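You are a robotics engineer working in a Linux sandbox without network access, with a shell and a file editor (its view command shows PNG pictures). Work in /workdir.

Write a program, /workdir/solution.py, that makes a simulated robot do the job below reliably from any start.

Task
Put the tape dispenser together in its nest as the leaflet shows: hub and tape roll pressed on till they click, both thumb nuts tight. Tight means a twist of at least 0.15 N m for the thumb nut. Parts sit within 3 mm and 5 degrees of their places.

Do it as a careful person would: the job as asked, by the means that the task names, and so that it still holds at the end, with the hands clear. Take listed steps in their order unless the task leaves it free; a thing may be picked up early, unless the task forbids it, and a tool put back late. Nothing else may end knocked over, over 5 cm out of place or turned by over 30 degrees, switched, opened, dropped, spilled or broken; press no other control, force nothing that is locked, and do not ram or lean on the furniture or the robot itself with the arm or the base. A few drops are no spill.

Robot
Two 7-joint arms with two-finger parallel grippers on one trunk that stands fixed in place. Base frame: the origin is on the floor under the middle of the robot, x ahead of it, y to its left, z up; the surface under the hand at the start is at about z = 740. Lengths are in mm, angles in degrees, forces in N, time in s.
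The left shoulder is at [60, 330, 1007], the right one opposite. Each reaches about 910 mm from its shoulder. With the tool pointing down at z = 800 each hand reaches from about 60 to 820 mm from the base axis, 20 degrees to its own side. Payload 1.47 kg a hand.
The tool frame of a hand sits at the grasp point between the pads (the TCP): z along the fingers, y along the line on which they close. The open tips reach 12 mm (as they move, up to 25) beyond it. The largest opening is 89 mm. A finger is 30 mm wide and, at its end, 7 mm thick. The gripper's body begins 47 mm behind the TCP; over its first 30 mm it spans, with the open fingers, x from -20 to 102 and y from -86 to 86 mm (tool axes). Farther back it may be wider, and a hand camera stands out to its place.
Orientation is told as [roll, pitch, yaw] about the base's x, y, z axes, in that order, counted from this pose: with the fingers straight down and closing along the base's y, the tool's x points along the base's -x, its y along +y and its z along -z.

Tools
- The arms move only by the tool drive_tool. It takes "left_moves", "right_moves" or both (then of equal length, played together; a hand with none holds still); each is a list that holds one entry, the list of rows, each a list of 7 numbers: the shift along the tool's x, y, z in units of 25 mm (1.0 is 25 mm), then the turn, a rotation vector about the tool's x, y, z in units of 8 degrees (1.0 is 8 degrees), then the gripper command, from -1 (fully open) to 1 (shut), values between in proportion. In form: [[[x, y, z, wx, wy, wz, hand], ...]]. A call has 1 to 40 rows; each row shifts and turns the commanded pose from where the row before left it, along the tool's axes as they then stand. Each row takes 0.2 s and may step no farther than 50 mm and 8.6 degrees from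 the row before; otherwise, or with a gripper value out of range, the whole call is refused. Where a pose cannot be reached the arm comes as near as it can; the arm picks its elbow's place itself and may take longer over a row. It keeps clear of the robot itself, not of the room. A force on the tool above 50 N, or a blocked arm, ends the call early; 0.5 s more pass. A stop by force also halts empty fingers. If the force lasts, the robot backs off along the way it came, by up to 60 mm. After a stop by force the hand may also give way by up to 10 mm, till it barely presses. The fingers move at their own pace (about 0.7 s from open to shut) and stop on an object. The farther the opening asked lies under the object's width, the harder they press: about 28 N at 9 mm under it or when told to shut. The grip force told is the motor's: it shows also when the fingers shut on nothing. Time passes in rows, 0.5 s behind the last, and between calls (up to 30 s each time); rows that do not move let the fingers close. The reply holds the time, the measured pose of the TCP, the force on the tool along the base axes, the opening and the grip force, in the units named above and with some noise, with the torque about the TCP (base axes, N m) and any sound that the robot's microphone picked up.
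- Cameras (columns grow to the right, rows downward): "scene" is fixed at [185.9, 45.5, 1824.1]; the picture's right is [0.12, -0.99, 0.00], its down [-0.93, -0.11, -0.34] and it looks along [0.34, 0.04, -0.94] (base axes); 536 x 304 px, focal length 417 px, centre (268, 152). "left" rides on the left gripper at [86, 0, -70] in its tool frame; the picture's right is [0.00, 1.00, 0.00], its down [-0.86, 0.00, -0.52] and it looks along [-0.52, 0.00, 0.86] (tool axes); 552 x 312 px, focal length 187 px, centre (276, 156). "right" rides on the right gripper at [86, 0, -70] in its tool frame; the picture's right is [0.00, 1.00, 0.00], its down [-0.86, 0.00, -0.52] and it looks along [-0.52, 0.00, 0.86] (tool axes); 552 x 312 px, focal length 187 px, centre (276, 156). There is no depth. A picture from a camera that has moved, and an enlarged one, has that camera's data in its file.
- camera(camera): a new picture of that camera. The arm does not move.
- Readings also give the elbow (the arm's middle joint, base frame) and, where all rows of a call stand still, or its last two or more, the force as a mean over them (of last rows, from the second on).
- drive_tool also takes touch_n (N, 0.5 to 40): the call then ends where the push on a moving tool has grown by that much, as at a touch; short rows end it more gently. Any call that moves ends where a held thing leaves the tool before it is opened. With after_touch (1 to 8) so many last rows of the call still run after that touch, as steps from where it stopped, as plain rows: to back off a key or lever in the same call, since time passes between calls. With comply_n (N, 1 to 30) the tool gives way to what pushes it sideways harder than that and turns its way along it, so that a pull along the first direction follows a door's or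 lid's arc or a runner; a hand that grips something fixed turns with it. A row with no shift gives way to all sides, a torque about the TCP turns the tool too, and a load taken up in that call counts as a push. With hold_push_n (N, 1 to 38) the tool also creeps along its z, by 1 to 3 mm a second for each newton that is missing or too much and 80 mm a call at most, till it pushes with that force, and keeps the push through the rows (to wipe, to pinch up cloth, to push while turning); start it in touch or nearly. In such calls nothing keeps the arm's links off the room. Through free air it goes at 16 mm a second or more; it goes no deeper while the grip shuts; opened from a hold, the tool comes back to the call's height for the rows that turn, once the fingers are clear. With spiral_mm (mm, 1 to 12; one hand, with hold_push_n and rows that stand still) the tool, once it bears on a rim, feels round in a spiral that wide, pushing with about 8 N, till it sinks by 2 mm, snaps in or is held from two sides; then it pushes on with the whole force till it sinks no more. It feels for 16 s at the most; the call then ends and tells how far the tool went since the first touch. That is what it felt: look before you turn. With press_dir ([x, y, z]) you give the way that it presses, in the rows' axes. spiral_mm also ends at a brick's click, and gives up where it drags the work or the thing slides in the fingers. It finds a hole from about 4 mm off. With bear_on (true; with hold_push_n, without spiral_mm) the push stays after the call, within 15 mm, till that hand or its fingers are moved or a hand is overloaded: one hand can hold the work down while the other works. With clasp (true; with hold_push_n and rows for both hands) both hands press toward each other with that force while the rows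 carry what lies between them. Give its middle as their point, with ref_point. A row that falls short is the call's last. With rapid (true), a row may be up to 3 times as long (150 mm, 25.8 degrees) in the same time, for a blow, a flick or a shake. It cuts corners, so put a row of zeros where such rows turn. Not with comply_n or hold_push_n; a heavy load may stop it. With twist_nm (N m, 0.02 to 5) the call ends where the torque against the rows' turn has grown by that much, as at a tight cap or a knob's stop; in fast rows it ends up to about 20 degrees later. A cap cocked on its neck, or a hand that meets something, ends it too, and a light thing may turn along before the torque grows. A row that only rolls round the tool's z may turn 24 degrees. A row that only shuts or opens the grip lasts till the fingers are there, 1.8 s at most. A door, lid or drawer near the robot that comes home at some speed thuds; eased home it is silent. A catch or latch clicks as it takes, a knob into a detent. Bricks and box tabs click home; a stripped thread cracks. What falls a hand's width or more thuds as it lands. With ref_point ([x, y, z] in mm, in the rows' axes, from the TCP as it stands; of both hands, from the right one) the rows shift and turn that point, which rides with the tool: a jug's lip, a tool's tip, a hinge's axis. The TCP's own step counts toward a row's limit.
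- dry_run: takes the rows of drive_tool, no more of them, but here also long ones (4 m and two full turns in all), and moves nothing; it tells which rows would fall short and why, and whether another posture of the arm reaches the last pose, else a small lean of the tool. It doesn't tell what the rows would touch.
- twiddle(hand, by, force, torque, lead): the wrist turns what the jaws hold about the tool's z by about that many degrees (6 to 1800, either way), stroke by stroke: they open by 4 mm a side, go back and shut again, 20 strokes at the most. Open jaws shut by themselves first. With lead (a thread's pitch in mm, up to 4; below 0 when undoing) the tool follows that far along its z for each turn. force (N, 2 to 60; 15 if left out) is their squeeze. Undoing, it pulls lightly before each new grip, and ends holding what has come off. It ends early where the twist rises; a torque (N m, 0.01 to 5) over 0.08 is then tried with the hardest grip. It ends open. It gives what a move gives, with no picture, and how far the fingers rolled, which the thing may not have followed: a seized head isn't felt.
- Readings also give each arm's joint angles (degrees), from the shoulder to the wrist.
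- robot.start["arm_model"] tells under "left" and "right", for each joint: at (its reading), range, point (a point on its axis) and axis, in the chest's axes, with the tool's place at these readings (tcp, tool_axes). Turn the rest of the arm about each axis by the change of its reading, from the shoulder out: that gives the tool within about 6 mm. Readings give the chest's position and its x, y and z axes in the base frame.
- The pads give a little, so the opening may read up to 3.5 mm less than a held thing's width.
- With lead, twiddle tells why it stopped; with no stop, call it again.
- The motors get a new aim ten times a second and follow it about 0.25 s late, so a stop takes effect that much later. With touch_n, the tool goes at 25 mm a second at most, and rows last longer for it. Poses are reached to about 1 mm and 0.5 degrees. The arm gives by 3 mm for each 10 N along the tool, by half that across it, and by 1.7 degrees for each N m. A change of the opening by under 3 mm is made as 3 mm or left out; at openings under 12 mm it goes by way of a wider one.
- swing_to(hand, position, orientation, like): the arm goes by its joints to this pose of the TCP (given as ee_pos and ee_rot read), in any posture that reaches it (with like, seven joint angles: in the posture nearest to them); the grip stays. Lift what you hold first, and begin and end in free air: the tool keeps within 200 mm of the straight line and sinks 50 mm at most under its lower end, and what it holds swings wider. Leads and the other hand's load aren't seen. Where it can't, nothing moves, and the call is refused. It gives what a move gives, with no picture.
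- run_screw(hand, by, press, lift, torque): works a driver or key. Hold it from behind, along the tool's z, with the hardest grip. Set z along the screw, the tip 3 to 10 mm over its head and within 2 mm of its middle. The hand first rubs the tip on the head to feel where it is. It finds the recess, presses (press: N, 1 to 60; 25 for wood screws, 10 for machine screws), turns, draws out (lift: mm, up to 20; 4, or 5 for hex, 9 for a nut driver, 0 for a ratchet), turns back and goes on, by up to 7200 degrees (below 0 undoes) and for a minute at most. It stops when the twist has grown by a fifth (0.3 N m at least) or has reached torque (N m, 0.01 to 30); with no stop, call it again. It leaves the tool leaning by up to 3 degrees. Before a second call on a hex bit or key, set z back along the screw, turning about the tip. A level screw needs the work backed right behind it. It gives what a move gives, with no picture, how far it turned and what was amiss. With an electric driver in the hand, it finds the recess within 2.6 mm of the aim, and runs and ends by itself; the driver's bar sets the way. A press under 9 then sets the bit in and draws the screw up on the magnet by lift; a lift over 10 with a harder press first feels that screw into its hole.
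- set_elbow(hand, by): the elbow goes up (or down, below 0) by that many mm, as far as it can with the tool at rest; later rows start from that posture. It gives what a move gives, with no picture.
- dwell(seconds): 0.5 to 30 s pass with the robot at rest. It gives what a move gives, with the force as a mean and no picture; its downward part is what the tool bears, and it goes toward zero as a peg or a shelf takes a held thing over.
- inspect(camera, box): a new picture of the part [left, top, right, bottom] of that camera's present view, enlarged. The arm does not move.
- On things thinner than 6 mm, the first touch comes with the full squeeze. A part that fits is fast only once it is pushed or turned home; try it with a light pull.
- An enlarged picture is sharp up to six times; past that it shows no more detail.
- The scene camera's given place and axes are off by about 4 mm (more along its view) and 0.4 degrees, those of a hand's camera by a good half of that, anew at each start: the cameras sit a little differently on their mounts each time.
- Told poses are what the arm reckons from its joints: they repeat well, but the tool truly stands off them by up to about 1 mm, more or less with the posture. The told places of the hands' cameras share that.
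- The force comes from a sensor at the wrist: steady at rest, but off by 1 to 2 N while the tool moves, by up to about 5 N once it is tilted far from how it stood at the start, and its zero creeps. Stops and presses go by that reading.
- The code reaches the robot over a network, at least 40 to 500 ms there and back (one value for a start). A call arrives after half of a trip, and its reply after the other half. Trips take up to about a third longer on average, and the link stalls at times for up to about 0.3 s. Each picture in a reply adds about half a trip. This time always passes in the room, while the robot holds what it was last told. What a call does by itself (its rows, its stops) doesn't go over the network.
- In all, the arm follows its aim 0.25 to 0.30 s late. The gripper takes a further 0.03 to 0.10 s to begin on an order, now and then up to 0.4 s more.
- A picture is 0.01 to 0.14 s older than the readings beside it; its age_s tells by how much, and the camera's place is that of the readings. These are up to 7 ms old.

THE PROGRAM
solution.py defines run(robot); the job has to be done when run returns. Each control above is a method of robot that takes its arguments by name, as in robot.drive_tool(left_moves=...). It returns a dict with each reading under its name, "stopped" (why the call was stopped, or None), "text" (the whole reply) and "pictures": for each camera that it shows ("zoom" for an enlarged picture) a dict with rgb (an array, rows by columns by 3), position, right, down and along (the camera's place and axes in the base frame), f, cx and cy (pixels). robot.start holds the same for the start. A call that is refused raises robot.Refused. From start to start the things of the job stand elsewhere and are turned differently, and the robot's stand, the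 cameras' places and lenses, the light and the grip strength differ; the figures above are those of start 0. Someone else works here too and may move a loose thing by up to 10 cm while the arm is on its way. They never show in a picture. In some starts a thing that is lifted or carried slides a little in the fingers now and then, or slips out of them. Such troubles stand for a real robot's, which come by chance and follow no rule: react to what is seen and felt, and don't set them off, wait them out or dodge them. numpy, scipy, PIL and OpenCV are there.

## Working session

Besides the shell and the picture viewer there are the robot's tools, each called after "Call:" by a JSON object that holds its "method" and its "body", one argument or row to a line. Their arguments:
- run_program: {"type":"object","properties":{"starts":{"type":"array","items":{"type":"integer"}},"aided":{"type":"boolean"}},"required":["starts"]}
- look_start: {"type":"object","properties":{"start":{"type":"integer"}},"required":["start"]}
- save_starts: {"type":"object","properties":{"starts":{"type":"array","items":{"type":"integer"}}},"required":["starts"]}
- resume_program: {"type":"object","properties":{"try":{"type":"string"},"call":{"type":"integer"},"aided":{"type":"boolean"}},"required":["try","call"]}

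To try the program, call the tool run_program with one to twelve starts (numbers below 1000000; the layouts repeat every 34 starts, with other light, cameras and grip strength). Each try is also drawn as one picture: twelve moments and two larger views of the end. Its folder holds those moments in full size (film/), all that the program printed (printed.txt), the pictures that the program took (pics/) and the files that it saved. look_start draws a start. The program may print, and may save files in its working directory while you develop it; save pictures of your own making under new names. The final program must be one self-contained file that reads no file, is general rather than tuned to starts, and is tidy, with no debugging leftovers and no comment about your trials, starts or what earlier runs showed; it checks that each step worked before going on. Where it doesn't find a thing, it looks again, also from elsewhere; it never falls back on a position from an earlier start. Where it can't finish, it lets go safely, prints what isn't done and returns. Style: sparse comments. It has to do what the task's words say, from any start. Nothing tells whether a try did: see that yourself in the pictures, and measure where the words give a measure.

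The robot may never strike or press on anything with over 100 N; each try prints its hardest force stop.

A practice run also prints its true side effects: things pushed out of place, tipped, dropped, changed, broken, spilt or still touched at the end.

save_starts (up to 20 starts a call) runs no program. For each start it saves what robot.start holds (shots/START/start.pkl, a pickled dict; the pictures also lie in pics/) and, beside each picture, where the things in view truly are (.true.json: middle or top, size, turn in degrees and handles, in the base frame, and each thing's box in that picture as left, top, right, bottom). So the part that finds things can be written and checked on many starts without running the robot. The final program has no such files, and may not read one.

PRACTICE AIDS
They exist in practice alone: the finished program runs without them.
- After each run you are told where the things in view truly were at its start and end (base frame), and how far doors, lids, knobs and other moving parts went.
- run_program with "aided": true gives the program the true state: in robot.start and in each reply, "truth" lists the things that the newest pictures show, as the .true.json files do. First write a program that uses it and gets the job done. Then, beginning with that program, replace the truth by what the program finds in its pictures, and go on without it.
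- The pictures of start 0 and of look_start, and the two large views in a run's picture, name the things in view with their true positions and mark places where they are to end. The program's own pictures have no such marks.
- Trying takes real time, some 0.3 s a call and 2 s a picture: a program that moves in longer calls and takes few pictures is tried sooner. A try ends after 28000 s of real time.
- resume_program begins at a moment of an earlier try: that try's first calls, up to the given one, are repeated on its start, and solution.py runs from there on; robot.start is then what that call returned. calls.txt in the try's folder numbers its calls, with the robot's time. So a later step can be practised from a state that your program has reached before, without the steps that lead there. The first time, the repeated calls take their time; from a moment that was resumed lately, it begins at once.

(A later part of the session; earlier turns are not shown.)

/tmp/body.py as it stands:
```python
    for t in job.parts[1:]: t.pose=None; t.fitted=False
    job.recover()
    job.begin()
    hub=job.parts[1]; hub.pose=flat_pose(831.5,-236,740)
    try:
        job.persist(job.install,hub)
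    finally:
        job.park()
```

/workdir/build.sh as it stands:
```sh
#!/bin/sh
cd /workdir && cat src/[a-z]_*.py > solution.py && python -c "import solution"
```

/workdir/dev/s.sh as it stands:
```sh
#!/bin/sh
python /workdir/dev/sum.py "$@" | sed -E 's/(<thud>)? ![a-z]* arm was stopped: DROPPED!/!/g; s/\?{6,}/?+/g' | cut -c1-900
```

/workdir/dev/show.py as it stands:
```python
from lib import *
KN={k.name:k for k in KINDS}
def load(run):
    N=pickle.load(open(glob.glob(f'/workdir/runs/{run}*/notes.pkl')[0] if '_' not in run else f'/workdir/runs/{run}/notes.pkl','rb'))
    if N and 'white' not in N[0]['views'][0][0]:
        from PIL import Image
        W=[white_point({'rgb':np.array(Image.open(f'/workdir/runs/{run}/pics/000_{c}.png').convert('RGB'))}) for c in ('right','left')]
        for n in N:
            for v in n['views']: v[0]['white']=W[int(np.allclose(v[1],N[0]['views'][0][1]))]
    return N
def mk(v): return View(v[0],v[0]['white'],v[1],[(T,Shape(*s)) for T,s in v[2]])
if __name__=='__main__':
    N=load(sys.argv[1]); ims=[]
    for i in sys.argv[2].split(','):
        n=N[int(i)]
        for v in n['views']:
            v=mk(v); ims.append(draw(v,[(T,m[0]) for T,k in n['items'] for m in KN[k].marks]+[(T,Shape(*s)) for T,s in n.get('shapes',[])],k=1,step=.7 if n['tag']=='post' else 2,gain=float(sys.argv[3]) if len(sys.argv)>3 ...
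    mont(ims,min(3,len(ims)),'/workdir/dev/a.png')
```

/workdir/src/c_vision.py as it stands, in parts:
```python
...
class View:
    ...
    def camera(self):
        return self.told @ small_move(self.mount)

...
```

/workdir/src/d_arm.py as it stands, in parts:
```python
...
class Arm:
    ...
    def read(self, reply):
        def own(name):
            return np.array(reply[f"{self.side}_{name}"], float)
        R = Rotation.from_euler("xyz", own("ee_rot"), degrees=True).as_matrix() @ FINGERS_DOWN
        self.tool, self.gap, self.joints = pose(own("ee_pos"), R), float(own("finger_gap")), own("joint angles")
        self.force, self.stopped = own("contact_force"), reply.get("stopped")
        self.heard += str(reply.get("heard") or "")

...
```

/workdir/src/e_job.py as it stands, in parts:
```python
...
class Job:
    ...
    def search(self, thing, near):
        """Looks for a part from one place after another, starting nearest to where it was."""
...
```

```bash
cd /workdir/dev && ./s.sh 042
```

```text
042:173  FRAMEl<thud> !held thing left tool!?{0.84 z740} FRAMEl. HUBr. ROLLr. SLEEVEl. ROLLERl10. COVERl..(4.9)(-1.0) PLATEr. NUTr. 1575 2162 2164 2175 2187 2199 2200 NUTl. 2155 2171 2212(-3.2)(-2.3)(-1.0)
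042:174  FRAMEl. HUBr. ROLLr. SLEEVEl. ROLLERr. COVERl.(2.5)(-0.3) PLATEr !held thing left tool!?{0.83 z748} PLATEr. NUTr.@ 2177 2178 2185 2190 2194 2195 NUTr. 2156 2164 2206(-3.2)(-0.1)
042:175  FRAMEl. HUBr. ROLLr. SLEEVEl !held thing left tool!??{0.76 z746} SLEEVE*l44[z-0 p-3 m0.8] SLEEVEl. ROLLERl.. COVERl.(0.1) PLATEr PLATEr10[z2 p0 m0.9]. NUTr.@ 1869 2180 2183 2192 2201 2210 2212 NUTr. 2167 2168 2210(-3.4)(-0.5)
042:176  FRAMEl. HUBr. ROLLr. SLEEVEl10. ROLLERr. COVERl.(-2.3)(-0.0) PLATE*r28 PLATEr. NUTr. 2176 2176 2193 2207 NUTr. 1812 2159 2165 2208(-3.4)(0.5)
042:177  PLATE*l20 PLATE*l28 FRAMEl. HUBr. ROLLr. SLEEVEl. ROLLERl. COVER*l20 COVERr..(2.3)(-0.2) PLATEr<thud> !held thing left tool!?{0.94 z740} PLATEr. NUTl. 1798 2159 2161 2168 2176 2183 2185 NUTr10. 2143 2152 2193(-3.7)(0.1)
042:178  FRAMEl. HUBr. ROLLr. SLEEVEl. ROLLERl. COVERr.(2.5)(0.5) PLATE*l PLATEr. NUTr20..@ 2189 2190 2231 NUTr. 2130 2162 2173 2214(-3.2)(-1.0)
042:179  FRAME*l FRAMEl. HUBr. ROLLr. SLEEVEl10. ROLLERl.. COVERl.(1.5)(0.1) PLATEr10[z4 p-6 m0.9]. NUTl.@ 2176 2178 2219 NUTl10. 2158 2166 2207(-3.4)(-0.3)
042:180  FRAMEl. HUBr. ROLLr. SLEEVEl. ROLLERl. COVERl.(0.8) PLATEr. NUTr. 2167 2171 2213 NUTr. 2153 2181 2223(-3.1)(-0.2)
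042:181  FRAMEl.@ HUBr10. ROLLr. SLEEVEl. ROLLERl. COVERl.(1.2)(0.2) PLATEl !held thing left tool!?{0.79 z809} PLATEl. NUTl10. 2191 2193 2232 NUTl.@ 2142 2159 2200(-1.7)(-0.6)
042:182  FRAMEl. HUBr. ROLLr. SLEEVEl.. ROLLERl10 !fingers missed rubber roller!?{0.95 z740} ROLLERl20. COVER*l10 COVERr.(2.1)(-1.3)(-1.4)(0.3) PLATEr10. NUTr. 1926 2170 2171 2211 NUTr. 2052 2147 2174 2216(-2.9)(-1.0)
042:183  FRAME*l FRAMEr.@ HUBr !fingers missed hub!?{0.96 z740} HUBr. ROLLr. SLEEVEl !held thing left tool!????{0.53 z746}???{0.23 z746}?{0.20 z838}??{0.27 z877}{0.29 z757}?????{0.23 z780}{0.00 z740}?+{0.45 z752}?{0.00 z740}{0.00 z740}?+{0.33 z758}{0.22 z746}{0.33 z758}?+{0.39 z758}???{0.27 z752}{0.13 z740}???{0.38 z758}{0.32 z746}?????{0.37 z746}{0.31 z774}{0.31 z758}?{0.00 z739}? !guide sleeve was not found!????{0.66 z746}???{0.19 z799}?{0.37 z758}? SLEEVE*l100[z2 p0 m0.6] SLEEVE*r55 SLEEVEl. ROLLERl. COVERl.(0.4) PLATEr. NUTr. 1800 2170 2171 2211 NUTr. 1912 2146 2158 2199(-3.3)(-0.1)
042:184  FRAMEl. HUBr?{0.96 z740} HUBr. ROLLr. SLEEVEl. ROLLERl. COVER*r28 COVERl.(1.4)(0.3) PLATEr10. NUTl. 1872 2176 2178 2217 NUTl. 2148 2170 2211(-3.0)(-0.8)
```

```bash
cd /workdir && python - <<'EOF'
import re,glob
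for f in sorted(glob.glob('runs/042_*/log.txt')):
    L=open(f).read().splitlines()
    out=[];cur=[]
    for i,l in enumerate(L):
        m=re.search(r'twist_nm=(0\.\d+)',l)
        if m and m.group(1)!='0.12':
            tq=re.findall(r'\[([^\]]*)\]',l)[3].split(',')[2]
            s=L[i+1].split()
            cur.append('%s:%s%s(%s)'%(m.group(1)[2:],s[3][:-1],'' if s[4]=='True' else '!',tq)); last=s[2]
        if l.startswith('# seated') and cur:
            print(f[5:17],last,' '.join(cur)); cur=[]
EOF
```

```text
042_start173 2200.04 18:29.9(0.0) 18:1.9!(-0.16) 35:11.4!(-0.01) 35:11.6!(-0.04) 35:11.9!(-0.06) 18:1.5!(-0.17)
042_start173 2212.08 18:16.0!(-0.03) 35:13.4(0.1) 35:13.6(0.08) 35:13.3(0.14) 18:0.5!(-0.08)
042_start174 2195.02 18:1.4!(-0.12) 35:6.6!(-0.11) 35:4.8!(-0.05) 35:4.8!(-0.04) 18:0.6!(-0.14)
042_start174 2206.09 18:7.9!(-0.05) 35:13.8(0.07) 35:13.7(0.12) 35:13.8(0.12) 18:0.8!(-0.07)
042_start175 2212.42 18:29.5(0.01) 18:3.3!(-0.1) 35:9.1!(-0.04) 35:8.8!(-0.03) 35:8.5!(-0.03) 18:2.7!(-0.04)
042_start175 2209.89 18:1.4!(-0.05) 35:13.6(0.16) 35:13.6(0.08) 35:13.5(0.1) 18:0.7!(-0.05)
042_start176 2206.70 18:0.0!(-0.04) 35:13.6(0.21) 35:3.2!(-0.07) 35:13.2(0.21) 18:0.6!(-0.14)
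042_start176 2208.17 18:30.0(0.01) 18:5.5!(-0.04) 35:13.8(0.09) 35:13.8(0.09) 35:13.6(0.13) 18:2.0!(-0.06)
042_start177 2185.15 18:29.5(0.01) 18:1.4!(-0.06) 35:7.5!(-0.01) 35:7.3!(-0.02) 35:7.4!(-0.05) 18:2.0!(-0.06)
042_start177 2193.27 18:9.1!(-0.03) 35:13.5(0.12) 35:13.5(0.13) 35:13.7(0.1) 18:0.4!(-0.02)
042_start178 2230.96 18:1.6!(-0.1) 35:13.3(0.29) 35:13.1(0.29) 35:13.3(0.29) 18:0.5!(-0.18)
042_start178 2214.31 18:29.8(0.1) 18:11.2!(-0.03) 35:13.6(0.09) 35:13.4(0.14) 35:13.7(0.14) 18:0.7!(-0.06)
042_start179 2219.30 18:1.5!(-0.06) 35:13.4(0.12) 35:13.8(0.13) 35:13.7(0.12) 18:0.2!(-0.1)
042_start179 2207.38 18:7.8!(-0.02) 35:13.5(0.1) 35:13.5(0.12) 35:13.6(0.09) 18:0.6!(-0.07)
042_start180 2212.53 18:4.7!(-0.08) 35:13.6(0.12) 35:13.5(0.12) 35:13.7(0.1) 18:0.2!(-0.15)
042_start180 2223.44 18:28.4!(-0.03) 35:13.8(0.16) 35:13.8(0.11) 35:13.8(0.13) 18:0.7!(-0.03)
042_start181 2232.31 18:1.4!(-0.1) 35:13.3(0.23) 35:13.0(0.22) 35:13.2(0.22) 18:0.0!(-0.13)
042_start181 2200.49 18:17.3!(-0.01) 35:13.4(0.13) 35:13.5(0.12) 35:13.4(0.12) 18:0.5!(-0.04)
042_start182 2211.11 18:29.8(0.01) 18:1.1!(-0.14) 35:13.1(0.29) 35:13.2(0.25) 35:13.3(0.29) 18:0.0!(-0.08)
042_start182 2215.96 18:29.9(0.0) 18:26.9!(-0.02) 35:13.8(0.11) 35:13.8(0.12) 35:13.8(0.09) 18:0.5!(-0.07)
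042_start183 2210.99 18:29.6(0.0) 18:1.7!(-0.08) 35:13.3(0.19) 35:13.2(0.18) 35:13.2(0.18) 18:-0.0!(-0.07)
042_start183 2198.87 18:29.5(0.0) 18:11.2!(-0.02) 35:13.4(0.13) 35:13.5(0.15) 35:13.6(0.11) 18:0.6!(-0.06)
042_start184 2217.11 18:29.5(0.01) 18:2.2!(-0.15) 35:12.7(0.29) 35:12.7(0.3) 35:13.0(0.31) 18:0.4!(-0.15)
042_start184 2211.33 18:21.7!(-0.03) 35:13.6(0.1) 35:13.4(0.12) 35:13.5(0.12) 18:1.3!(-0.09)
```

View /workdir/runs/042_start182/film.png

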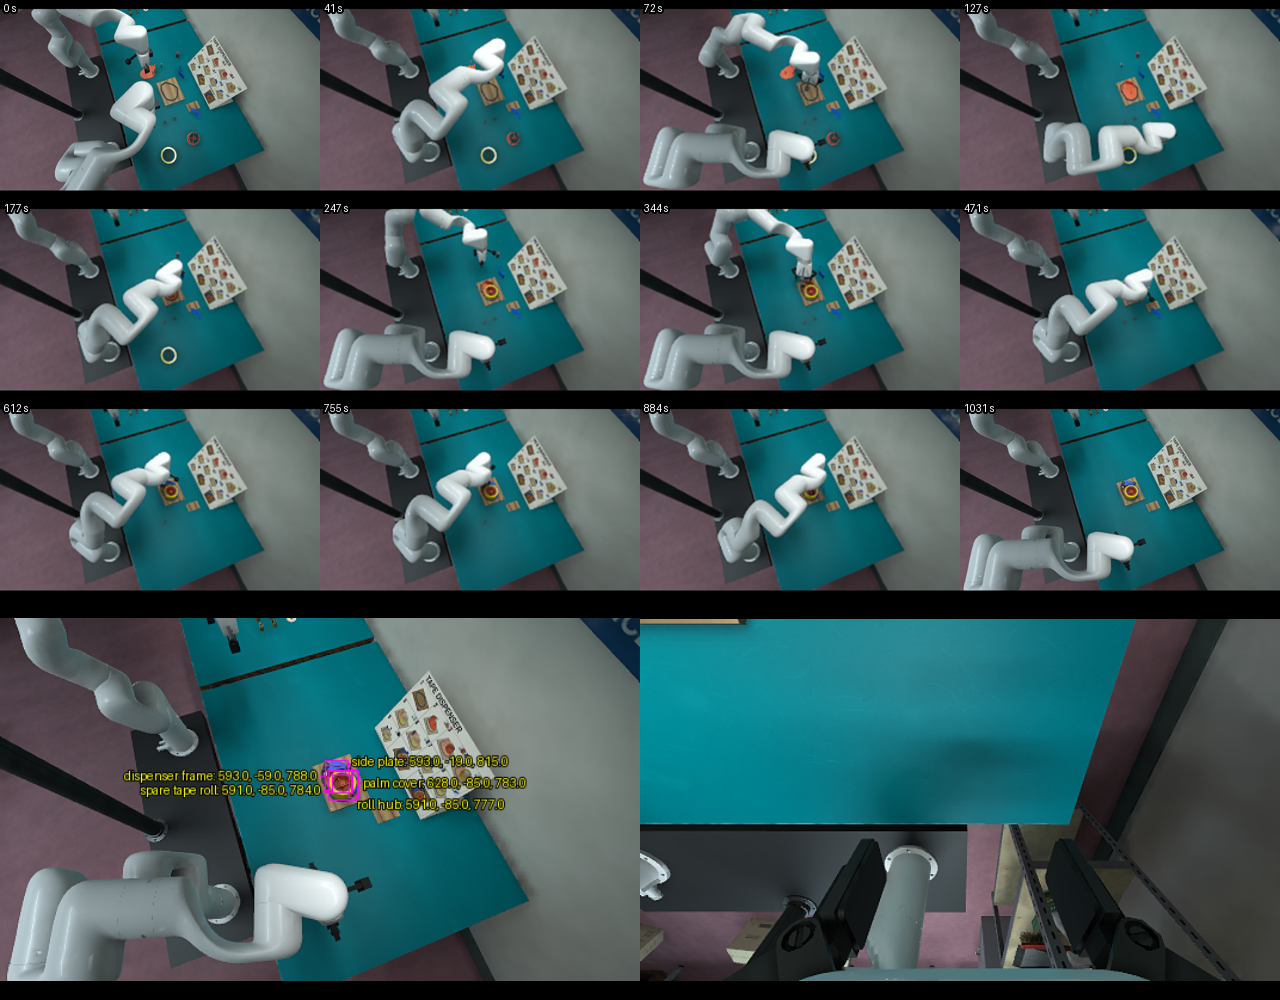

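```bash
cd /workdir/dev && cat mkres.py; ls; grep -n -E "# (stroke|plan|seated|confirm)" ../runs/042_start180/log.txt | tail -32 | cut -c1-200; grep -n -B6 -A3 "twist_nm=0.18" ../runs/042_start180/log.txt | sed -n 22,34p | cut -c1-250
```

```text
"""usage: mkres.py RUN body.py : appends a resume harness (everything fitted) to solution.py"""
from show import *
import base64,zlib,subprocess
run=sys.argv[1]; s=pickle.load(open('/workdir/shots/0/start.pkl','rb'))
log=open(f'/workdir/runs/{run}/log.txt').read()
import re
mounts={m[1]:[float(x) for x in m[2].split()] for m in re.finditer(r'# calibrated (\w+) \[(.*?)\]',log)}
m=re.search(r'# calibrated left.*<(\S+) (\S+) .* (\S+)>',log); nest=[float(x) for x in m.groups()]
subprocess.run('/workdir/build.sh')
open('/workdir/solution.py','a').write(f'''
def _run(robot):
    robot.start=dict(robot.start); robot.start["arm_model"]={s['arm_model']!r}
    robot.start["pictures"]={{side:robot.camera(camera=side)["pictures"][side] for side in ("left","right")}}
    job=Job(robot)
    for arm in job.arms: arm.mount[:]={mounts!r}[arm.side]
    job.nest.pose=flat_pose({nest[0]},{nest[1]},740,{nest[2]}); job.nest.fitted=True
    for t in job.parts: t.pose=job.seat(t); t.fitted=True
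'''+open(sys.argv[2]).read())
a.png
a_geo_old.py
b.png
ba.py
base.py
c.png
cal4.pkl
cases.py
d.png
d1.py
drop_hook.py
dropbuild.sh
ed.py
exp_head.py
f1.py
fake.py
layouts.pkl
lg.sh
lib.py
m0.png
m1.png
m2.png
mc.pkl
mc.txt
mkres.py
mont.py
nuts.py
ortho.py
rings.py
s.sh
show.py
sum.py
t1.py
t10.py
t11.py
t12.py
t13.py
t14.py
t15.py
t16.py
t17.py
t18.py
t19.py
t2.py
t20.py
t21.py
t22.py
t23.py
t24.py
t25.py
t26.py
t27.py
t28.py
t29.py
t3.py
t4.py
t5.py
t6.py
t7.py
t8.py
t9.py
t9b.py
tab.py
599:# stroke 2166.74 26.42 False [-1.40 0.20 -0.10] 22.90 
604:# stroke 2171.46 4.72 False [-1.20 -0.40 0.10] 22.90 
609:# stroke 2185.07 13.62 True [-0.20 -0.30 0.50] 22.40 
614:# stroke 2198.59 13.52 True [-0.10 -0.30 0.30] 22.40 
619:# stroke 2212.31 13.72 True [0.20 0.40 -0.10] 22.40 
624:# stroke 2212.53 0.22 False [-1.50 0.00 0.60] 22.90 
636:# seated <-0.1 -0.2 0.1|0.0 0.0 0.0> <0.2 0.5 0.4|-0.2 -0.3 -0.0> 0.79 [0.93 0.92 0.92] @42
638:# confirm <-0.4 1.2 1.2|-0.0 -0.0 0.0> 0.76 @43
639:# plan thumb nut  2.54 right 0 0.00 41 <631.4 58.4 819.5|-0.0 -0.0 60.1>
677:# confirm <-0.4 0.2 6.8|-0.0 -0.0 0.0> 0.82 @48
687:# stroke 144.05 144.05 True [0.00 0.00 -0.30] 22.40 
692:# stroke 288.00 143.95 True [0.20 -0.50 0.00] 22.40 
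697:# stroke 432.06 144.05 True [-0.90 -0.40 2.20] 22.90 
702:# stroke 576.01 143.95 True [0.30 0.80 0.20] 22.90 
707:# stroke 719.96 143.95 True [-0.30 0.00 0.00] 22.90 
712:# stroke 864.01 144.05 True [0.20 0.40 -0.10] 22.40 
717:# stroke 1007.97 143.95 True [0.00 -0.60 0.30] 22.40 
722:# stroke 1152.32 144.35 True [-2.20 -1.40 0.10] 22.90 
727:# stroke 1296.27 143.95 True [-0.60 -0.20 0.00] 22.90 
732:# stroke 1440.32 144.05 True [0.00 -0.30 2.50] 22.90 
737:# stroke 1584.37 144.05 True [-0.10 -0.10 -0.10] 22.40 
742:# stroke 1728.43 144.05 True [-0.10 0.80 -0.40] 22.40 
747:# stroke 1872.38 143.95 True [0.00 0.40 0.40] 22.90 
752:# stroke 2016.43 144.05 True [0.00 -0.70 -0.30] 22.90 
757:# stroke 2152.68 136.25 False [-0.30 1.20 -0.10] 22.90 
762:# stroke 2181.14 28.45 False [-0.80 0.10 0.60] 22.40 
767:# stroke 2194.99 13.85 True [-1.70 -1.90 0.20] 22.40 
772:# stroke 2208.84 13.85 True [-1.40 -0.50 0.10] 22.40 
777:# stroke 2222.69 13.85 True [0.30 0.10 0.50] 22.90 
782:# stroke 2223.44 0.75 False [-0.30 0.80 0.10] 22.90 
793:# seated <-0.1 -0.3 0.1|0.0 -0.0 -0.0> <0.7 0.1 0.6|-0.1 -0.1 0.4> 1.01 [0.89 0.92 0.89] @49
795:# confirm <-0.0 -0.2 1.3|-0.0 -0.0 0.0> 0.82 @50
--
755-562 drive_tool right_moves=1 -> t=807.8 [631.4,58.4,838.8] [0.2,-0.1,-73.8] [-0.8,0.0,-0.7] [-0.04,-0.04,0.01] 22.9 [27.0,54.4,13.7,57.5,-12.1,69.1,-66.8] | 
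756-563 drive_tool right_moves=25 twist_nm=0.12 -> t=814.5 [630.9,58.5,838.4] [0.0,-0.2,149.9] [-0.6,1.3,-0.8] [-0.04,-0.05,-0.01] 22.9 [39.8,54.4,-10.6,57.2,9.3,69.3,60.4] | stopped in row 25 (right hand): the torque grew by the amount asked; the co
757-# stroke 2152.68 136.25 False [-0.30 1.20 -0.10] 22.90 
758-564 drive_tool right_moves=1 -> t=815.5 [631.7,57.7,838.8] [0.0,-0.1,149.9] [-0.2,-0.2,-0.7] [0.03,-0.04,0.0] 26.8 [39.7,54.3,-10.6,57.3,9.3,69.2,60.2] | 
759-565 drive_tool right_moves=8 -> t=817.7 [632.1,57.3,840.7] [0.0,-0.3,-73.8] [-0.4,0.0,-1.0] [-0.01,-0.05,0.0] 26.4 [27.4,54.6,13.1,56.7,-11.7,69.9,-67.0] | 
760-566 drive_tool right_moves=1 -> t=818.8 [632.0,57.1,841.1] [0.0,-0.3,-74.0] [-1.8,-0.8,-0.3] [0.01,-0.07,0.04] 22.4 [27.4,54.5,13.0,56.9,-11.6,69.8,-66.9] | 
761:567 drive_tool right_moves=16 twist_nm=0.18 -> t=824.8 [631.0,57.1,840.9] [0.0,-0.2,-102.3] [-1.2,0.1,-0.4] [0.02,-0.1,-0.03] 22.4 [29.6,53.9,8.5,57.4,-7.4,69.3,-40.4] | stopped in row 16 (right hand): the torque grew by the amount asked; the com
762-# stroke 2181.14 28.45 False [-0.80 0.10 0.60] 22.40 
763-568 drive_tool right_moves=1 -> t=826.1 [631.0,57.0,840.8] [0.0,-0.2,-102.3] [-0.1,0.2,-0.5] [-0.03,-0.03,0.01] 26.4 [29.6,53.9,8.5,57.4,-7.5,69.3,-40.4] | 
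764-569 drive_tool right_moves=3 -> t=827.5 [631.7,57.1,841.0] [0.0,-0.2,-74.0] [-0.2,-0.1,-0.7] [0.01,-0.03,0.02] 26.4 [27.1,54.4,13.3,57.2,-11.7,69.6,-66.9] | 
--
775-578 drive_tool right_moves=1 -> t=841.3 [631.3,57.3,841.3] [0.0,-0.2,-74.0] [0.1,0.5,-0.6] [-0.01,-0.05,0.02] 22.9 [27.0,54.3,13.5,57.2,-11.9,69.7,-66.8] | 
```

```bash
cd /workdir && cat > solution.py <<'EOF'
import numpy as np
def run(robot):
    out=[]
    def truth():
        r=robot.camera(camera="right")
        t=[x for x in r.get("truth") or []]
        nut=min((x for x in t if x['name']=='thumb nut'),key=lambda x:np.hypot(x['centre'][0]-r['right_ee_pos'][0],x['centre'][1]-r['right_ee_pos'][1]),default=None)
        o={x['name'][:7]:x['yaw'] for x in t if x['name'] in('dispenser frame','side plate','palm cover')}
        return (nut and (nut['yaw'],nut['centre'][2])), list(o.values())
    def go(tag,angles,g,look=True,**k):
        r=robot.drive_tool(right_moves=[[[0,0,0,0,0,a/8,g] for a in angles]],**k)
        if look: print(tag,r['right_ee_rot'][2],r['right_wrist_torque'][2],r['right_finger_gap'],'!' if r['stopped'] else '',*truth())
        return r
    OP=1-2*27/89
    r=robot.camera(camera="right"); print([x for x in r['truth'] if x['name']=='thumb nut'][0])
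    y0=r['right_ee_rot'][2]
    def back(r):
        go('open',[0],OP); a=r['right_ee_rot'][2]-y0; a=(a+180)%360-180
        go('back',[a/4]*4,OP,False); return go('shut',[0],1)
    r=go('shut',[0],1); print(r['right_grip_force'])
    r=go('t',[6]*3,1)
    for i in range(14): r=go('s',[2],1)
    back(r)
    for i in range(3):
        r=go('.35',[0]+[2]*7,1,twist_nm=0.35); back(r)
    r=go('.18',[0]+[2]*15,1,twist_nm=0.18); back(r)
    r=go('.22',[0]+[2]*15,1,twist_nm=0.22); back(r)
    r=go('.26',[0]+[2]*15,1,twist_nm=0.26); back(r)
    r=go('.30',[0]+[2]*15,1,twist_nm=0.30); back(r)
    for i in range(10): r=go('u',[-2],1)
EOF
```

```text
(no output)
```

Call:
{"method": "resume_program", "body": {
  "try": "042_start180",
  "call": 565,
  "aided": true
}}

```text
start 180: the program crashed; ended at 818 s after 1 calls; force stops 0; side effects: none; picture: runs/043_start180/film.png
truly, at the start (base frame, mm): dispenser frame middle [416.0, 262.0, 776.0], turned -143.0 degrees; guide sleeve middle [556.0, 239.0, 765.0], turned 126.0 degrees; rubber roller middle [731.0, 214.0, 765.0], turned -168.0 degrees; palm cover middle [726.0, 89.0, 765.0], turned 161.0 degrees; side plate middle [364.0, -199.0, 746.0], turned 56.0 degrees; roll hub middle [495.0, -119.0, 759.0], turned 26.0 degrees; spare tape roll middle [584.0, -340.0, 764.0], turned 0.0 degrees; thumb nut middle [748.0, -318.0, 746.0], turned 178.0 degrees; thumb nut middle [598.0, -257.0, 746.0], turned -106.0 degrees
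truly, at the end (base frame, mm): dispenser frame middle [594.0, 41.0, 788.0], turned -90.0 degrees; guide sleeve middle [546.0, 69.0, 783.0], turned 113.0 degrees; rubber roller middle [558.0, 94.0, 783.0], turned 101.0 degrees; palm cover middle [626.0, 15.0, 783.0], turned -93.0 degrees; side plate middle [595.0, 81.0, 815.0], turned -90.0 degrees; roll hub middle [590.0, 15.0, 777.0], turned 40.0 degrees; spare tape roll middle [590.0, 15.0, 784.0], turned 30.0 degrees; thumb nut middle [632.0, 58.0, 819.0], turned -116.0 degrees; thumb nut middle [558.0, 93.0, 818.0], turned -132.0 degrees; plate rest middle [710.0, -130.0, 747.0], turned -90.0 degrees; dispenser leaflet middle [906.0, 19.0, 873.0], turned -90.0 degrees
{'name': 'thumb nut', 'centre': [632.0, 58.0, 819.0], 'size': [23.0, 23.0, 12.0], 'yaw': -116.0, 'tilt': 0, 'foot_top_z': [813.0, 825.0]}
Traceback (most recent call last):
  File "solution.py", line 16, in run
    y0=r['right_ee_rot'][2]
       ~^^^^^^^^^^^^^^^^
KeyError: 'right_ee_rot'
```

```bash
cd /workdir && sed -i "s/y0=r\['right_ee_rot'\]/y0=robot.start['right_ee_rot']/; s/r\['right_ee_pos'\]/robot.start['right_ee_pos']/g" solution.py
```

```text
(no output)
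```

Call:
{"method": "resume_program", "body": {
  "try": "042_start180",
  "call": 565,
  "aided": true
}}

```text
start 180: the program ran to its end; ended at 894 s after 107 calls; force stops 0; side effects: td nut is still touched; picture: runs/044_start180/film.png
truly, at the start (base frame, mm): dispenser frame middle [416.0, 262.0, 776.0], turned -143.0 degrees; guide sleeve middle [556.0, 239.0, 765.0], turned 126.0 degrees; rubber roller middle [731.0, 214.0, 765.0], turned -168.0 degrees; palm cover middle [726.0, 89.0, 765.0], turned 161.0 degrees; side plate middle [364.0, -199.0, 746.0], turned 56.0 degrees; roll hub middle [495.0, -119.0, 759.0], turned 26.0 degrees; spare tape roll middle [584.0, -340.0, 764.0], turned 0.0 degrees; thumb nut middle [748.0, -318.0, 746.0], turned 178.0 degrees; thumb nut middle [598.0, -257.0, 746.0], turned -106.0 degrees
truly, at the end (base frame, mm): dispenser frame middle [593.0, 41.0, 789.0], turned -89.0 degrees; guide sleeve middle [545.0, 68.0, 783.0], turned 114.0 degrees; rubber roller middle [557.0, 93.0, 783.0], turned 102.0 degrees; palm cover middle [626.0, 15.0, 783.0], turned -93.0 degrees; side plate middle [593.0, 80.0, 816.0], turned -89.0 degrees; roll hub middle [590.0, 15.0, 777.0], turned 41.0 degrees; spare tape roll middle [590.0, 15.0, 784.0], turned 31.0 degrees; thumb nut middle [631.0, 58.0, 819.0], turned -165.0 degrees; thumb nut middle [557.0, 92.0, 819.0], turned -131.0 degrees; plate rest middle [710.0, -130.0, 747.0], turned -90.0 degrees; dispenser leaflet middle [906.0, 19.0, 873.0], turned -90.0 degrees
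(-143.0, 819.0) [-91.0, -94.0, -91.0]
s -103.7 0.12 22.4  (-145.0, 819.0) [-91.0, -94.0, -91.0]
s -105.7 0.09 22.4  (-147.0, 819.0) [-91.0, -94.0, -91.0]
s -107.9 0.11 22.4  (-150.0, 819.0) [-91.0, -94.0, -91.0]
s -109.6 0.13 22.4  (-151.0, 819.0) [-91.0, -94.0, -91.0]
s -111.7 0.16 22.4  (-153.0, 819.0) [-91.0, -94.0, -91.0]
s -113.8 0.12 22.4  (-156.0, 819.0) [-91.0, -94.0, -91.0]
s -115.9 0.11 22.4  (-157.0, 819.0) [-91.0, -94.0, -91.0]
s -117.8 0.11 22.4  (-159.0, 819.0) [-91.0, -94.0, -91.0]
s -119.8 0.14 22.4  (-161.0, 819.0) [-91.0, -94.0, -91.0]
open -119.9 0.01 26.4  (-161.0, 819.0) [-91.0, -94.0, -91.0]
shut -73.9 0.04 22.9  (-161.0, 819.0) [-91.0, -94.0, -91.0]
.35 -87.5 0.11 22.4  (-166.0, 819.0) [-91.0, -94.0, -91.0]
open -87.8 0.0 26.4  (-166.0, 819.0) [-91.0, -94.0, -91.0]
shut -74.3 0.01 22.9  (-166.0, 819.0) [-91.0, -94.0, -91.0]
.35 -87.9 0.12 22.9  (-171.0, 819.0) [-91.0, -94.0, -91.0]
open -88.0 0.01 26.8  (-171.0, 819.0) [-91.0, -94.0, -91.0]
shut -74.0 0.04 22.9  (-171.0, 819.0) [-91.0, -94.0, -91.0]
.35 -87.8 0.17 22.9  (179.0, 819.0) [-91.0, -94.0, -91.0]
open -88.0 0.0 26.8  (179.0, 819.0) [-91.0, -94.0, -91.0]
shut -74.2 0.01 22.4  (179.0, 819.0) [-91.0, -94.0, -91.0]
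.18 -74.9 -0.05 22.0 ! (-180.0, 819.0) [-90.0, -93.0, -90.0]
open -74.9 0.01 26.4  (-180.0, 819.0) [-90.0, -93.0, -90.0]
shut -73.9 0.02 22.4  (180.0, 819.0) [-90.0, -93.0, -90.0]
.22 -75.6 0.01 22.4 ! (180.0, 819.0) [-89.0, -93.0, -89.0]
open -75.6 0.01 26.4  (180.0, 819.0) [-90.0, -93.0, -89.0]
shut -73.8 0.01 22.4  (180.0, 819.0) [-90.0, -93.0, -89.0]
.26 -77.0 -0.03 22.4 ! (179.0, 819.0) [-90.0, -93.0, -90.0]
open -77.0 0.0 26.4  (179.0, 819.0) [-90.0, -93.0, -90.0]
shut -73.6 0.01 22.4  (179.0, 819.0) [-90.0, -93.0, -90.0]
.30 -80.4 -0.01 22.4 ! (176.0, 819.0) [-91.0, -94.0, -91.0]
open -80.4 0.01 26.4  (176.0, 819.0) [-91.0, -94.0, -91.0]
shut -73.8 0.0 22.9  (176.0, 819.0) [-91.0, -94.0, -91.0]
u -71.7 -0.08 22.9  (178.0, 819.0) [-89.0, -93.0, -89.0]
u -70.0 -0.15 22.9  (180.0, 819.0) [-89.0, -93.0, -89.0]
u -68.0 -0.14 22.9  (-179.0, 819.0) [-89.0, -93.0, -89.0]
u -65.9 -0.13 22.9  (-177.0, 819.0) [-89.0, -93.0, -89.0]
u -64.1 -0.12 22.9  (-175.0, 819.0) [-89.0, -93.0, -89.0]
u -62.1 -0.09 22.9  (-173.0, 819.0) [-89.0, -93.0, -89.0]
u -59.9 -0.1 22.9  (-171.0, 819.0) [-89.0, -93.0, -89.0]
u -58.0 -0.13 22.9  (-169.0, 819.0) [-89.0, -93.0, -89.0]
u -55.9 -0.1 22.9  (-167.0, 819.0) [-89.0, -93.0, -89.0]
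u -53.9 -0.12 22.9  (-165.0, 819.0) [-89.0, -93.0, -89.0]
```

```bash
cd /workdir && head -12 runs/044_start180/printed.txt; python - <<'EOF'
s=open('solution.py').read()
i=s.index("    r=go('shut',[0],1); print")
s=s[:i]+'''    def back(r):
        go('open',[0],OP,False); a=r['right_ee_rot'][2]-y0; a=(a+180)%360-180
        go('back',[a/8]*8,OP,False); return go('shut',[0],1)
    r=go('shut',[0],1)
    for j in range(3):
        for i in range(12): r=go('s',[2]*5,1)
        d=robot.dwell(seconds=2); print('dwell',d['right_wrist_torque'],d.get('heard'))
        back(r)
'''
s=s.replace("'!' if r['stopped'] else ''","'!' if r['stopped'] else '',r.get('heard') or ''")
open('solution.py','w').write(s)
EOF
```

```text
{'name': 'thumb nut', 'centre': [632.0, 58.0, 819.0], 'size': [23.0, 23.0, 12.0], 'yaw': -116.0, 'tilt': 0, 'foot_top_z': [813.0, 825.0]}
shut -74.1 0.02 22.4  (-116.0, 819.0) [-90.0, -93.0, -90.0]
27.6
t -91.9 0.12 22.4  (-134.0, 819.0) [-90.0, -94.0, -90.0]
s -93.7 0.15 22.4  (-136.0, 819.0) [-91.0, -94.0, -91.0]
s -95.9 0.11 22.4  (-138.0, 819.0) [-91.0, -94.0, -91.0]
s -97.9 0.13 22.4  (-140.0, 819.0) [-91.0, -94.0, -91.0]
s -99.6 0.13 22.4  (-141.0, 819.0) [-91.0, -94.0, -91.0]
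s -101.7 0.11 22.4  (-143.0, 819.0) [-91.0, -94.0, -91.0]
s -103.7 0.12 22.4  (-145.0, 819.0) [-91.0, -94.0, -91.0]
s -105.7 0.09 22.4  (-147.0, 819.0) [-91.0, -94.0, -91.0]
s -107.9 0.11 22.4  (-150.0, 819.0) [-91.0, -94.0, -91.0]
```

Call:
{"method": "resume_program", "body": {
  "try": "042_start180",
  "call": 565,
  "aided": true
}}

```text
start 180: the program ran to its end; ended at 908 s after 90 calls; force stops 0; side effects: td nut is still touched; picture: runs/045_start180/film.png
truly, at the start (base frame, mm): dispenser frame middle [416.0, 262.0, 776.0], turned -143.0 degrees; guide sleeve middle [556.0, 239.0, 765.0], turned 126.0 degrees; rubber roller middle [731.0, 214.0, 765.0], turned -168.0 degrees; palm cover middle [726.0, 89.0, 765.0], turned 161.0 degrees; side plate middle [364.0, -199.0, 746.0], turned 56.0 degrees; roll hub middle [495.0, -119.0, 759.0], turned 26.0 degrees; spare tape roll middle [584.0, -340.0, 764.0], turned 0.0 degrees; thumb nut middle [748.0, -318.0, 746.0], turned 178.0 degrees; thumb nut middle [598.0, -257.0, 746.0], turned -106.0 degrees
truly, at the end (base frame, mm): dispenser frame middle [593.0, 41.0, 789.0], turned -91.0 degrees; guide sleeve middle [546.0, 69.0, 783.0], turned 112.0 degrees; rubber roller middle [558.0, 94.0, 783.0], turned 101.0 degrees; palm cover middle [626.0, 14.0, 783.0], turned -94.0 degrees; side plate middle [595.0, 80.0, 815.0], turned -91.0 degrees; roll hub middle [590.0, 15.0, 777.0], turned 39.0 degrees; spare tape roll middle [590.0, 15.0, 784.0], turned 29.0 degrees; thumb nut middle [631.0, 57.0, 819.0], turned 122.0 degrees; thumb nut middle [558.0, 93.0, 819.0], turned -132.0 degrees; plate rest middle [710.0, -130.0, 747.0], turned -90.0 degrees; dispenser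 leaflet middle [906.0, 19.0, 873.0], turned -90.0 degrees
size': [23.0, 23.0, 12.0], 'yaw': -116.0, 'tilt': 0, 'foot_top_z': [813.0, 825.0]}
shut -74.1 0.01 22.4   (-116.0, 819.0) [-90.0, -93.0, -90.0]
s -83.5 0.11 22.4   (-125.0, 819.0) [-91.0, -94.0, -91.0]
s -93.7 0.12 22.4   (-135.0, 819.0) [-91.0, -94.0, -91.0]
s -103.8 0.12 22.4   (-146.0, 819.0) [-91.0, -94.0, -91.0]
s -113.6 0.12 22.4   (-155.0, 819.0) [-91.0, -94.0, -91.0]
s -123.6 0.18 22.4   (-165.0, 819.0) [-91.0, -94.0, -91.0]
s -133.7 0.14 22.4   (-174.0, 819.0) [-91.0, -94.0, -91.0]
s -143.4 0.21 22.9   (179.0, 819.0) [-91.0, -94.0, -91.0]
s -153.5 0.15 22.9   (176.0, 819.0) [-91.0, -94.0, -91.0]
s -163.7 0.13 22.9   (175.0, 819.0) [-91.0, -94.0, -91.0]
s -173.7 0.19 22.4   (173.0, 819.0) [-91.0, -94.0, -91.0]
s 176.4 0.22 22.9   (169.0, 819.0) [-91.0, -94.0, -91.0]
s 166.3 0.17 22.9   (165.0, 819.0) [-91.0, -94.0, -91.0]
dwell [0.03, -0.07, 0.11] None
shut -73.7 0.04 22.9   (165.0, 819.0) [-91.0, -94.0, -91.0]
s -83.7 0.14 22.9   (163.0, 819.0) [-91.0, -94.0, -91.0]
s -93.7 0.17 22.0   (161.0, 819.0) [-91.0, -94.0, -91.0]
s -103.7 0.23 22.9   (157.0, 819.0) [-91.0, -94.0, -91.0]
s -113.6 0.19 22.9   (154.0, 819.0) [-91.0, -94.0, -91.0]
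s -123.6 0.17 22.9   (152.0, 819.0) [-91.0, -94.0, -91.0]
s -133.8 0.19 22.0   (151.0, 819.0) [-91.0, -94.0, -91.0]
s -143.7 0.23 22.9   (147.0, 819.0) [-91.0, -94.0, -91.0]
s -153.7 0.2 22.9   (145.0, 819.0) [-91.0, -94.0, -91.0]
s -163.7 0.16 22.9   (144.0, 819.0) [-91.0, -94.0, -91.0]
s -173.4 0.22 22.4   (143.0, 819.0) [-91.0, -94.0, -91.0]
s 176.5 0.27 22.9   (139.0, 819.0) [-91.0, -94.0, -91.0]
s 166.3 0.19 22.9   (137.0, 819.0) [-91.0, -94.0, -91.0]
dwell [-0.04, -0.08, 0.14] None
shut -74.0 0.02 22.9   (137.0, 819.0) [-91.0, -94.0, -91.0]
s -83.9 0.12 22.4   (137.0, 819.0) [-91.0, -94.0, -91.0]
s -93.5 0.25 22.4   (135.0, 819.0) [-91.0, -94.0, -91.0]
s -103.7 0.21 22.9   (133.0, 819.0) [-91.0, -94.0, -91.0]
s -113.8 0.18 22.9   (131.0, 819.0) [-91.0, -94.0, -91.0]
s -123.6 0.21 22.4   (131.0, 819.0) [-91.0, -94.0, -91.0]
s -133.8 0.26 22.9   (129.0, 819.0) [-91.0, -94.0, -91.0]
s -143.9 0.21 22.9   (127.0, 819.0) [-91.0, -94.0, -91.0]
s -153.9 0.11 22.4   (127.0, 819.0) [-91.0, -94.0, -91.0]
s -163.6 0.27 22.4   (125.0, 819.0) [-91.0, -94.0, -91.0]
s -173.5 0.24 22.9   (123.0, 819.0) [-91.0, -94.0, -91.0]
s 176.2 0.19 22.9   (122.0, 819.0) [-91.0, -94.0, -91.0]
s 166.6 0.22 22.0   (122.0, 819.0) [-91.0, -94.0, -91.0]
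dwell [-0.04, -0.05, 0.22] None
shut -74.5 0.03 22.4   (122.0, 819.0) [-91.0, -94.0, -91.0]
```

```bash
cd /workdir && sed -n 586,599p runs/042_start180/log.txt | cut -c1-150; sed -n 748,757p runs/042_start180/log.txt | cut -c1-150; cat > dev/exp_twist.py <<'EOF'
import numpy as np
PRE, N = 100, 3
def run(robot):
    s=robot.start; side=min(("left","right"),key=lambda h:s[h+'_ee_pos'][2]); p=s[side+'_ee_pos']
    st={'last':None,'sum':0}
    def truth():
        t=robot.camera(camera=side).get("truth") or []
        nut=min((x for x in t if x['name']=='thumb nut'),key=lambda x:np.hypot(x['centre'][0]-p[0],x['centre'][1]-p[1]))
        if st['last'] is not None: st['sum']+=(st['last']-nut['yaw']+180)%360-180
        st['last']=nut['yaw']; return st['sum']
    def go(angles,g,dz=0,**k):
        return robot.drive_tool(**{side+'_moves':[[[0,0,dz*a/360/25,0,0,a/8,g] for a in angles]]},**k)
    OP=1-2*27/89; y0=s[side+'_ee_rot'][2]
    def back(r):
        go([0],OP); a=r[side+'_ee_rot'][2]-y0; a=(a+180)%360-180
        go([a/8]*8,OP); return go([0],1)
    r=go([0],1); truth(); print('grip',r[side+'_grip_force'],st['last'])
    if PRE: r=go([PRE/10]*10,1,1); print(truth(),r[side+'_wrist_torque'][2]); back(r)
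    for j in range(N):
        o=[]
        for i in range(15):
            r=go([2]*4,1,1); o.append('%d:%d'%(truth(),round(100*r[side+'_wrist_torque'][2])))
        print(' '.join(o), r[side+'_contact_force']); back(r)
    o=[]
    go([0],OP); go([15]*8,OP); go([0],1)
    for j in range(2):
        for i in range(15):
            r=go([-2]*4,1,1); o.append('%d:%d'%(truth(),round(100*r[side+'_wrist_torque'][2])))
        go([0],OP); go([15]*8,OP); go([0],1)
    print('undo',' '.join(o))
EOF
cp dev/exp_twist.py solution.py
```

```text
431 drive_tool right_moves=4 -> t=608.0 [557.6,93.4,839.4] [0.1,-0.1,-159.0] [-0.1,0.6,-0.1] [-0.08,-0.03,0.01] 26.8 [25.0,45.9,23.0,74.7,-18.4,63.1,2
432 drive_tool right_moves=1 -> t=609.1 [557.9,93.5,838.9] [0.1,-0.1,-159.0] [-0.2,0.5,-0.5] [-0.04,-0.05,0.02] 22.9 [25.1,46.0,22.9,74.5,-18.4,63.2,2
433 drive_tool right_moves=12 twist_nm=0.12 -> t=612.1 [557.9,93.3,838.7] [0.1,-0.2,137.8] [-0.1,0.5,-0.7] [-0.06,-0.04,0.01] 22.9 [31.9,44.3,12.4,75.
# stroke 2077.40 63.12 True [0.00 -0.10 -0.60] 22.90 
434 drive_tool right_moves=1 -> t=613.4 [557.9,93.2,838.7] [0.1,-0.2,137.8] [-0.4,0.2,-0.5] [-0.05,-0.06,0.01] 26.8 [31.9,44.3,12.4,75.0,-9.6,61.8,87.
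435 drive_tool right_moves=4 -> t=614.8 [557.0,93.8,839.5] [0.1,0.2,-159.0] [-0.4,0.3,-0.6] [-0.04,-0.06,0.01] 26.8 [25.0,45.6,23.0,75.2,-18.5,62.6,29
436 drive_tool right_moves=1 -> t=615.8 [557.2,93.5,839.6] [0.1,0.2,-159.1] [-0.1,0.3,-0.5] [-0.05,-0.05,0.01] 22.9 [25.0,45.6,22.9,75.2,-18.4,62.6,29
437 drive_tool right_moves=12 twist_nm=0.12 -> t=618.9 [557.3,93.9,839.4] [0.0,0.2,138.0] [-0.3,0.7,-0.5] [-0.06,-0.07,0.02] 22.9 [31.8,44.2,12.7,75.1
# stroke 2140.32 62.92 True [0.10 0.40 0.10] 22.90 
438 drive_tool right_moves=1 -> t=620.0 [557.3,93.9,839.4] [0.0,0.2,138.0] [-0.4,0.3,-0.4] [-0.05,-0.07,0.02] 26.8 [31.8,44.2,12.7,75.1,-10.2,61.8,87.
439 drive_tool right_moves=4 -> t=621.4 [557.6,93.1,838.6] [0.1,0.3,-159.1] [-0.4,0.3,-0.6] [-0.05,-0.07,0.0] 26.8 [24.7,45.7,23.3,75.4,-18.9,62.4,29.
440 drive_tool right_moves=1 -> t=622.4 [557.4,93.2,838.5] [0.1,0.3,-159.1] [-0.4,0.4,-0.6] [-0.04,-0.06,0.02] 22.9 [24.8,45.7,23.2,75.4,-18.8,62.4,29
441 drive_tool right_moves=12 twist_nm=0.12 -> t=624.5 [556.7,93.7,838.4] [0.1,0.2,174.5] [-1.8,0.5,-0.7] [-0.04,-0.06,-0.03] 22.9 [28.3,44.8,18.0,75.
# stroke 2166.74 26.42 False [-1.40 0.20 -0.10] 22.90 
556 drive_tool right_moves=1 -> t=794.5 [631.7,58.4,838.7] [0.1,0.1,142.2] [-0.4,0.0,-0.7] [-0.01,-0.06,0.01] 26.4 [39.8,54.5,-10.6,56.9,9.1,69.4,68.2
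557 drive_tool right_moves=8 -> t=796.7 [632.0,58.4,839.0] [0.2,0.2,-73.8] [-0.4,0.3,-0.3] [-0.06,-0.06,0.01] 26.4 [27.6,54.2,12.2,57.7,-10.4,68.7,-67
558 drive_tool right_moves=1 -> t=797.8 [631.4,57.9,839.1] [0.2,0.0,-73.7] [-1.7,0.1,-0.5] [-0.02,-0.06,0.02] 22.9 [27.7,54.0,12.1,58.0,-10.6,68.7,-67
559 drive_tool right_moves=25 twist_nm=0.12 -> t=803.4 [631.6,57.9,838.6] [0.2,0.0,142.1] [-0.4,-0.4,-0.6] [-0.04,-0.04,0.01] 22.9 [40.3,54.6,-11.6,56
# stroke 2016.43 144.05 True [0.00 -0.70 -0.30] 22.90 
560 drive_tool right_moves=1 -> t=804.4 [631.6,58.0,838.8] [0.2,0.0,142.1] [-0.2,0.2,-0.6] [-0.02,-0.04,0.01] 26.8 [40.2,54.6,-11.5,56.8,9.9,69.6,67.9
561 drive_tool right_moves=8 -> t=806.7 [631.4,58.5,838.7] [0.2,-0.1,-73.6] [-0.3,0.1,-0.7] [-0.04,-0.05,-0.01] 26.8 [27.0,54.4,13.7,57.6,-12.2,69.0,-
562 drive_tool right_moves=1 -> t=807.8 [631.4,58.4,838.8] [0.2,-0.1,-73.8] [-0.8,0.0,-0.7] [-0.04,-0.04,0.01] 22.9 [27.0,54.4,13.7,57.5,-12.1,69.1,-6
563 drive_tool right_moves=25 twist_nm=0.12 -> t=814.5 [630.9,58.5,838.4] [0.0,-0.2,149.9] [-0.6,1.3,-0.8] [-0.04,-0.05,-0.01] 22.9 [39.8,54.4,-10.6,5
# stroke 2152.68 136.25 False [-0.30 1.20 -0.10] 22.90 
```

```bash
cd /workdir && sed -i 's/^PRE, N = 100, 3/PRE, N, K = 0, 7, 7/; s/range(15)/range(K)/g; s/go(\[15\]\*8,OP)/go([K]*8,OP)/g; s/for j in range(2):/for j in range(30\/\/K):/' dev/exp_twist.py && cp dev/exp_twist.py solution.py
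```

```text
(no output)
```

Call:
{"method": "resume_program", "body": {
  "try": "042_start180",
  "call": 439,
  "aided": true
}}

```text
start 180: the program ran to its end; ended at 802 s after 192 calls; force stops 0; side effects: td nut is still touched; picture: runs/046_start180/film.png
truly, at the start (base frame, mm): dispenser frame middle [416.0, 262.0, 776.0], turned -143.0 degrees; guide sleeve middle [556.0, 239.0, 765.0], turned 126.0 degrees; rubber roller middle [731.0, 214.0, 765.0], turned -168.0 degrees; palm cover middle [726.0, 89.0, 765.0], turned 161.0 degrees; side plate middle [364.0, -199.0, 746.0], turned 56.0 degrees; roll hub middle [495.0, -119.0, 759.0], turned 26.0 degrees; spare tape roll middle [584.0, -340.0, 764.0], turned 0.0 degrees; thumb nut middle [748.0, -318.0, 746.0], turned 178.0 degrees; thumb nut middle [598.0, -257.0, 746.0], turned -106.0 degrees
truly, at the end (base frame, mm): dispenser frame middle [594.0, 41.0, 788.0], turned -90.0 degrees; guide sleeve middle [546.0, 69.0, 783.0], turned 113.0 degrees; rubber roller middle [557.0, 94.0, 783.0], turned 102.0 degrees; palm cover middle [627.0, 15.0, 783.0], turned -93.0 degrees; side plate middle [594.0, 81.0, 816.0], turned -90.0 degrees; roll hub middle [590.0, 15.0, 777.0], turned 40.0 degrees; spare tape roll middle [590.0, 15.0, 784.0], turned 30.0 degrees; thumb nut middle [748.0, -318.0, 746.0], turned 178.0 degrees; thumb nut middle [558.0, 93.0, 819.0], turned 84.0 degrees; plate rest middle [710.0, -130.0, 747.0], turned -90.0 degrees; dispenser leaflet middle [906.0, 19.0, 873.0], turned -90.0 degrees
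grip 27.8 -107.0
8:2 16:4 24:3 26:24 26:16 26:20 26:30 [0.9, 1.7, -0.6]
26:23 26:18 26:41 26:29 26:20 26:25 26:34 [-0.3, 0.5, -0.6]
26:23 26:19 26:39 26:28 26:19 26:24 26:35 [-0.3, 0.8, -0.7]
26:22 26:17 26:38 26:29 26:20 26:25 26:33 [-0.5, 0.7, -0.8]
26:21 26:20 26:39 26:30 26:19 26:25 26:34 [-0.2, 0.4, -0.7]
26:20 26:19 26:34 26:26 26:19 26:24 26:35 [-0.1, 0.5, -0.9]
26:22 26:18 26:35 26:28 26:19 26:25 26:34 [-0.1, 0.5, -0.8]
undo 24:-14 17:-17 9:-1 1:0 -7:1 -15:-2 -23:1 -31:-2 -39:0 -47:-1 -55:2 -63:-1 -71:-1 -79:-1 -87:0 -95:-2 -104:-1 -111:0 -119:0 -128:0 -135:0 -143:1 -151:0 -159:-1 -167:-2 -175:1 -183:0 -191:1
```

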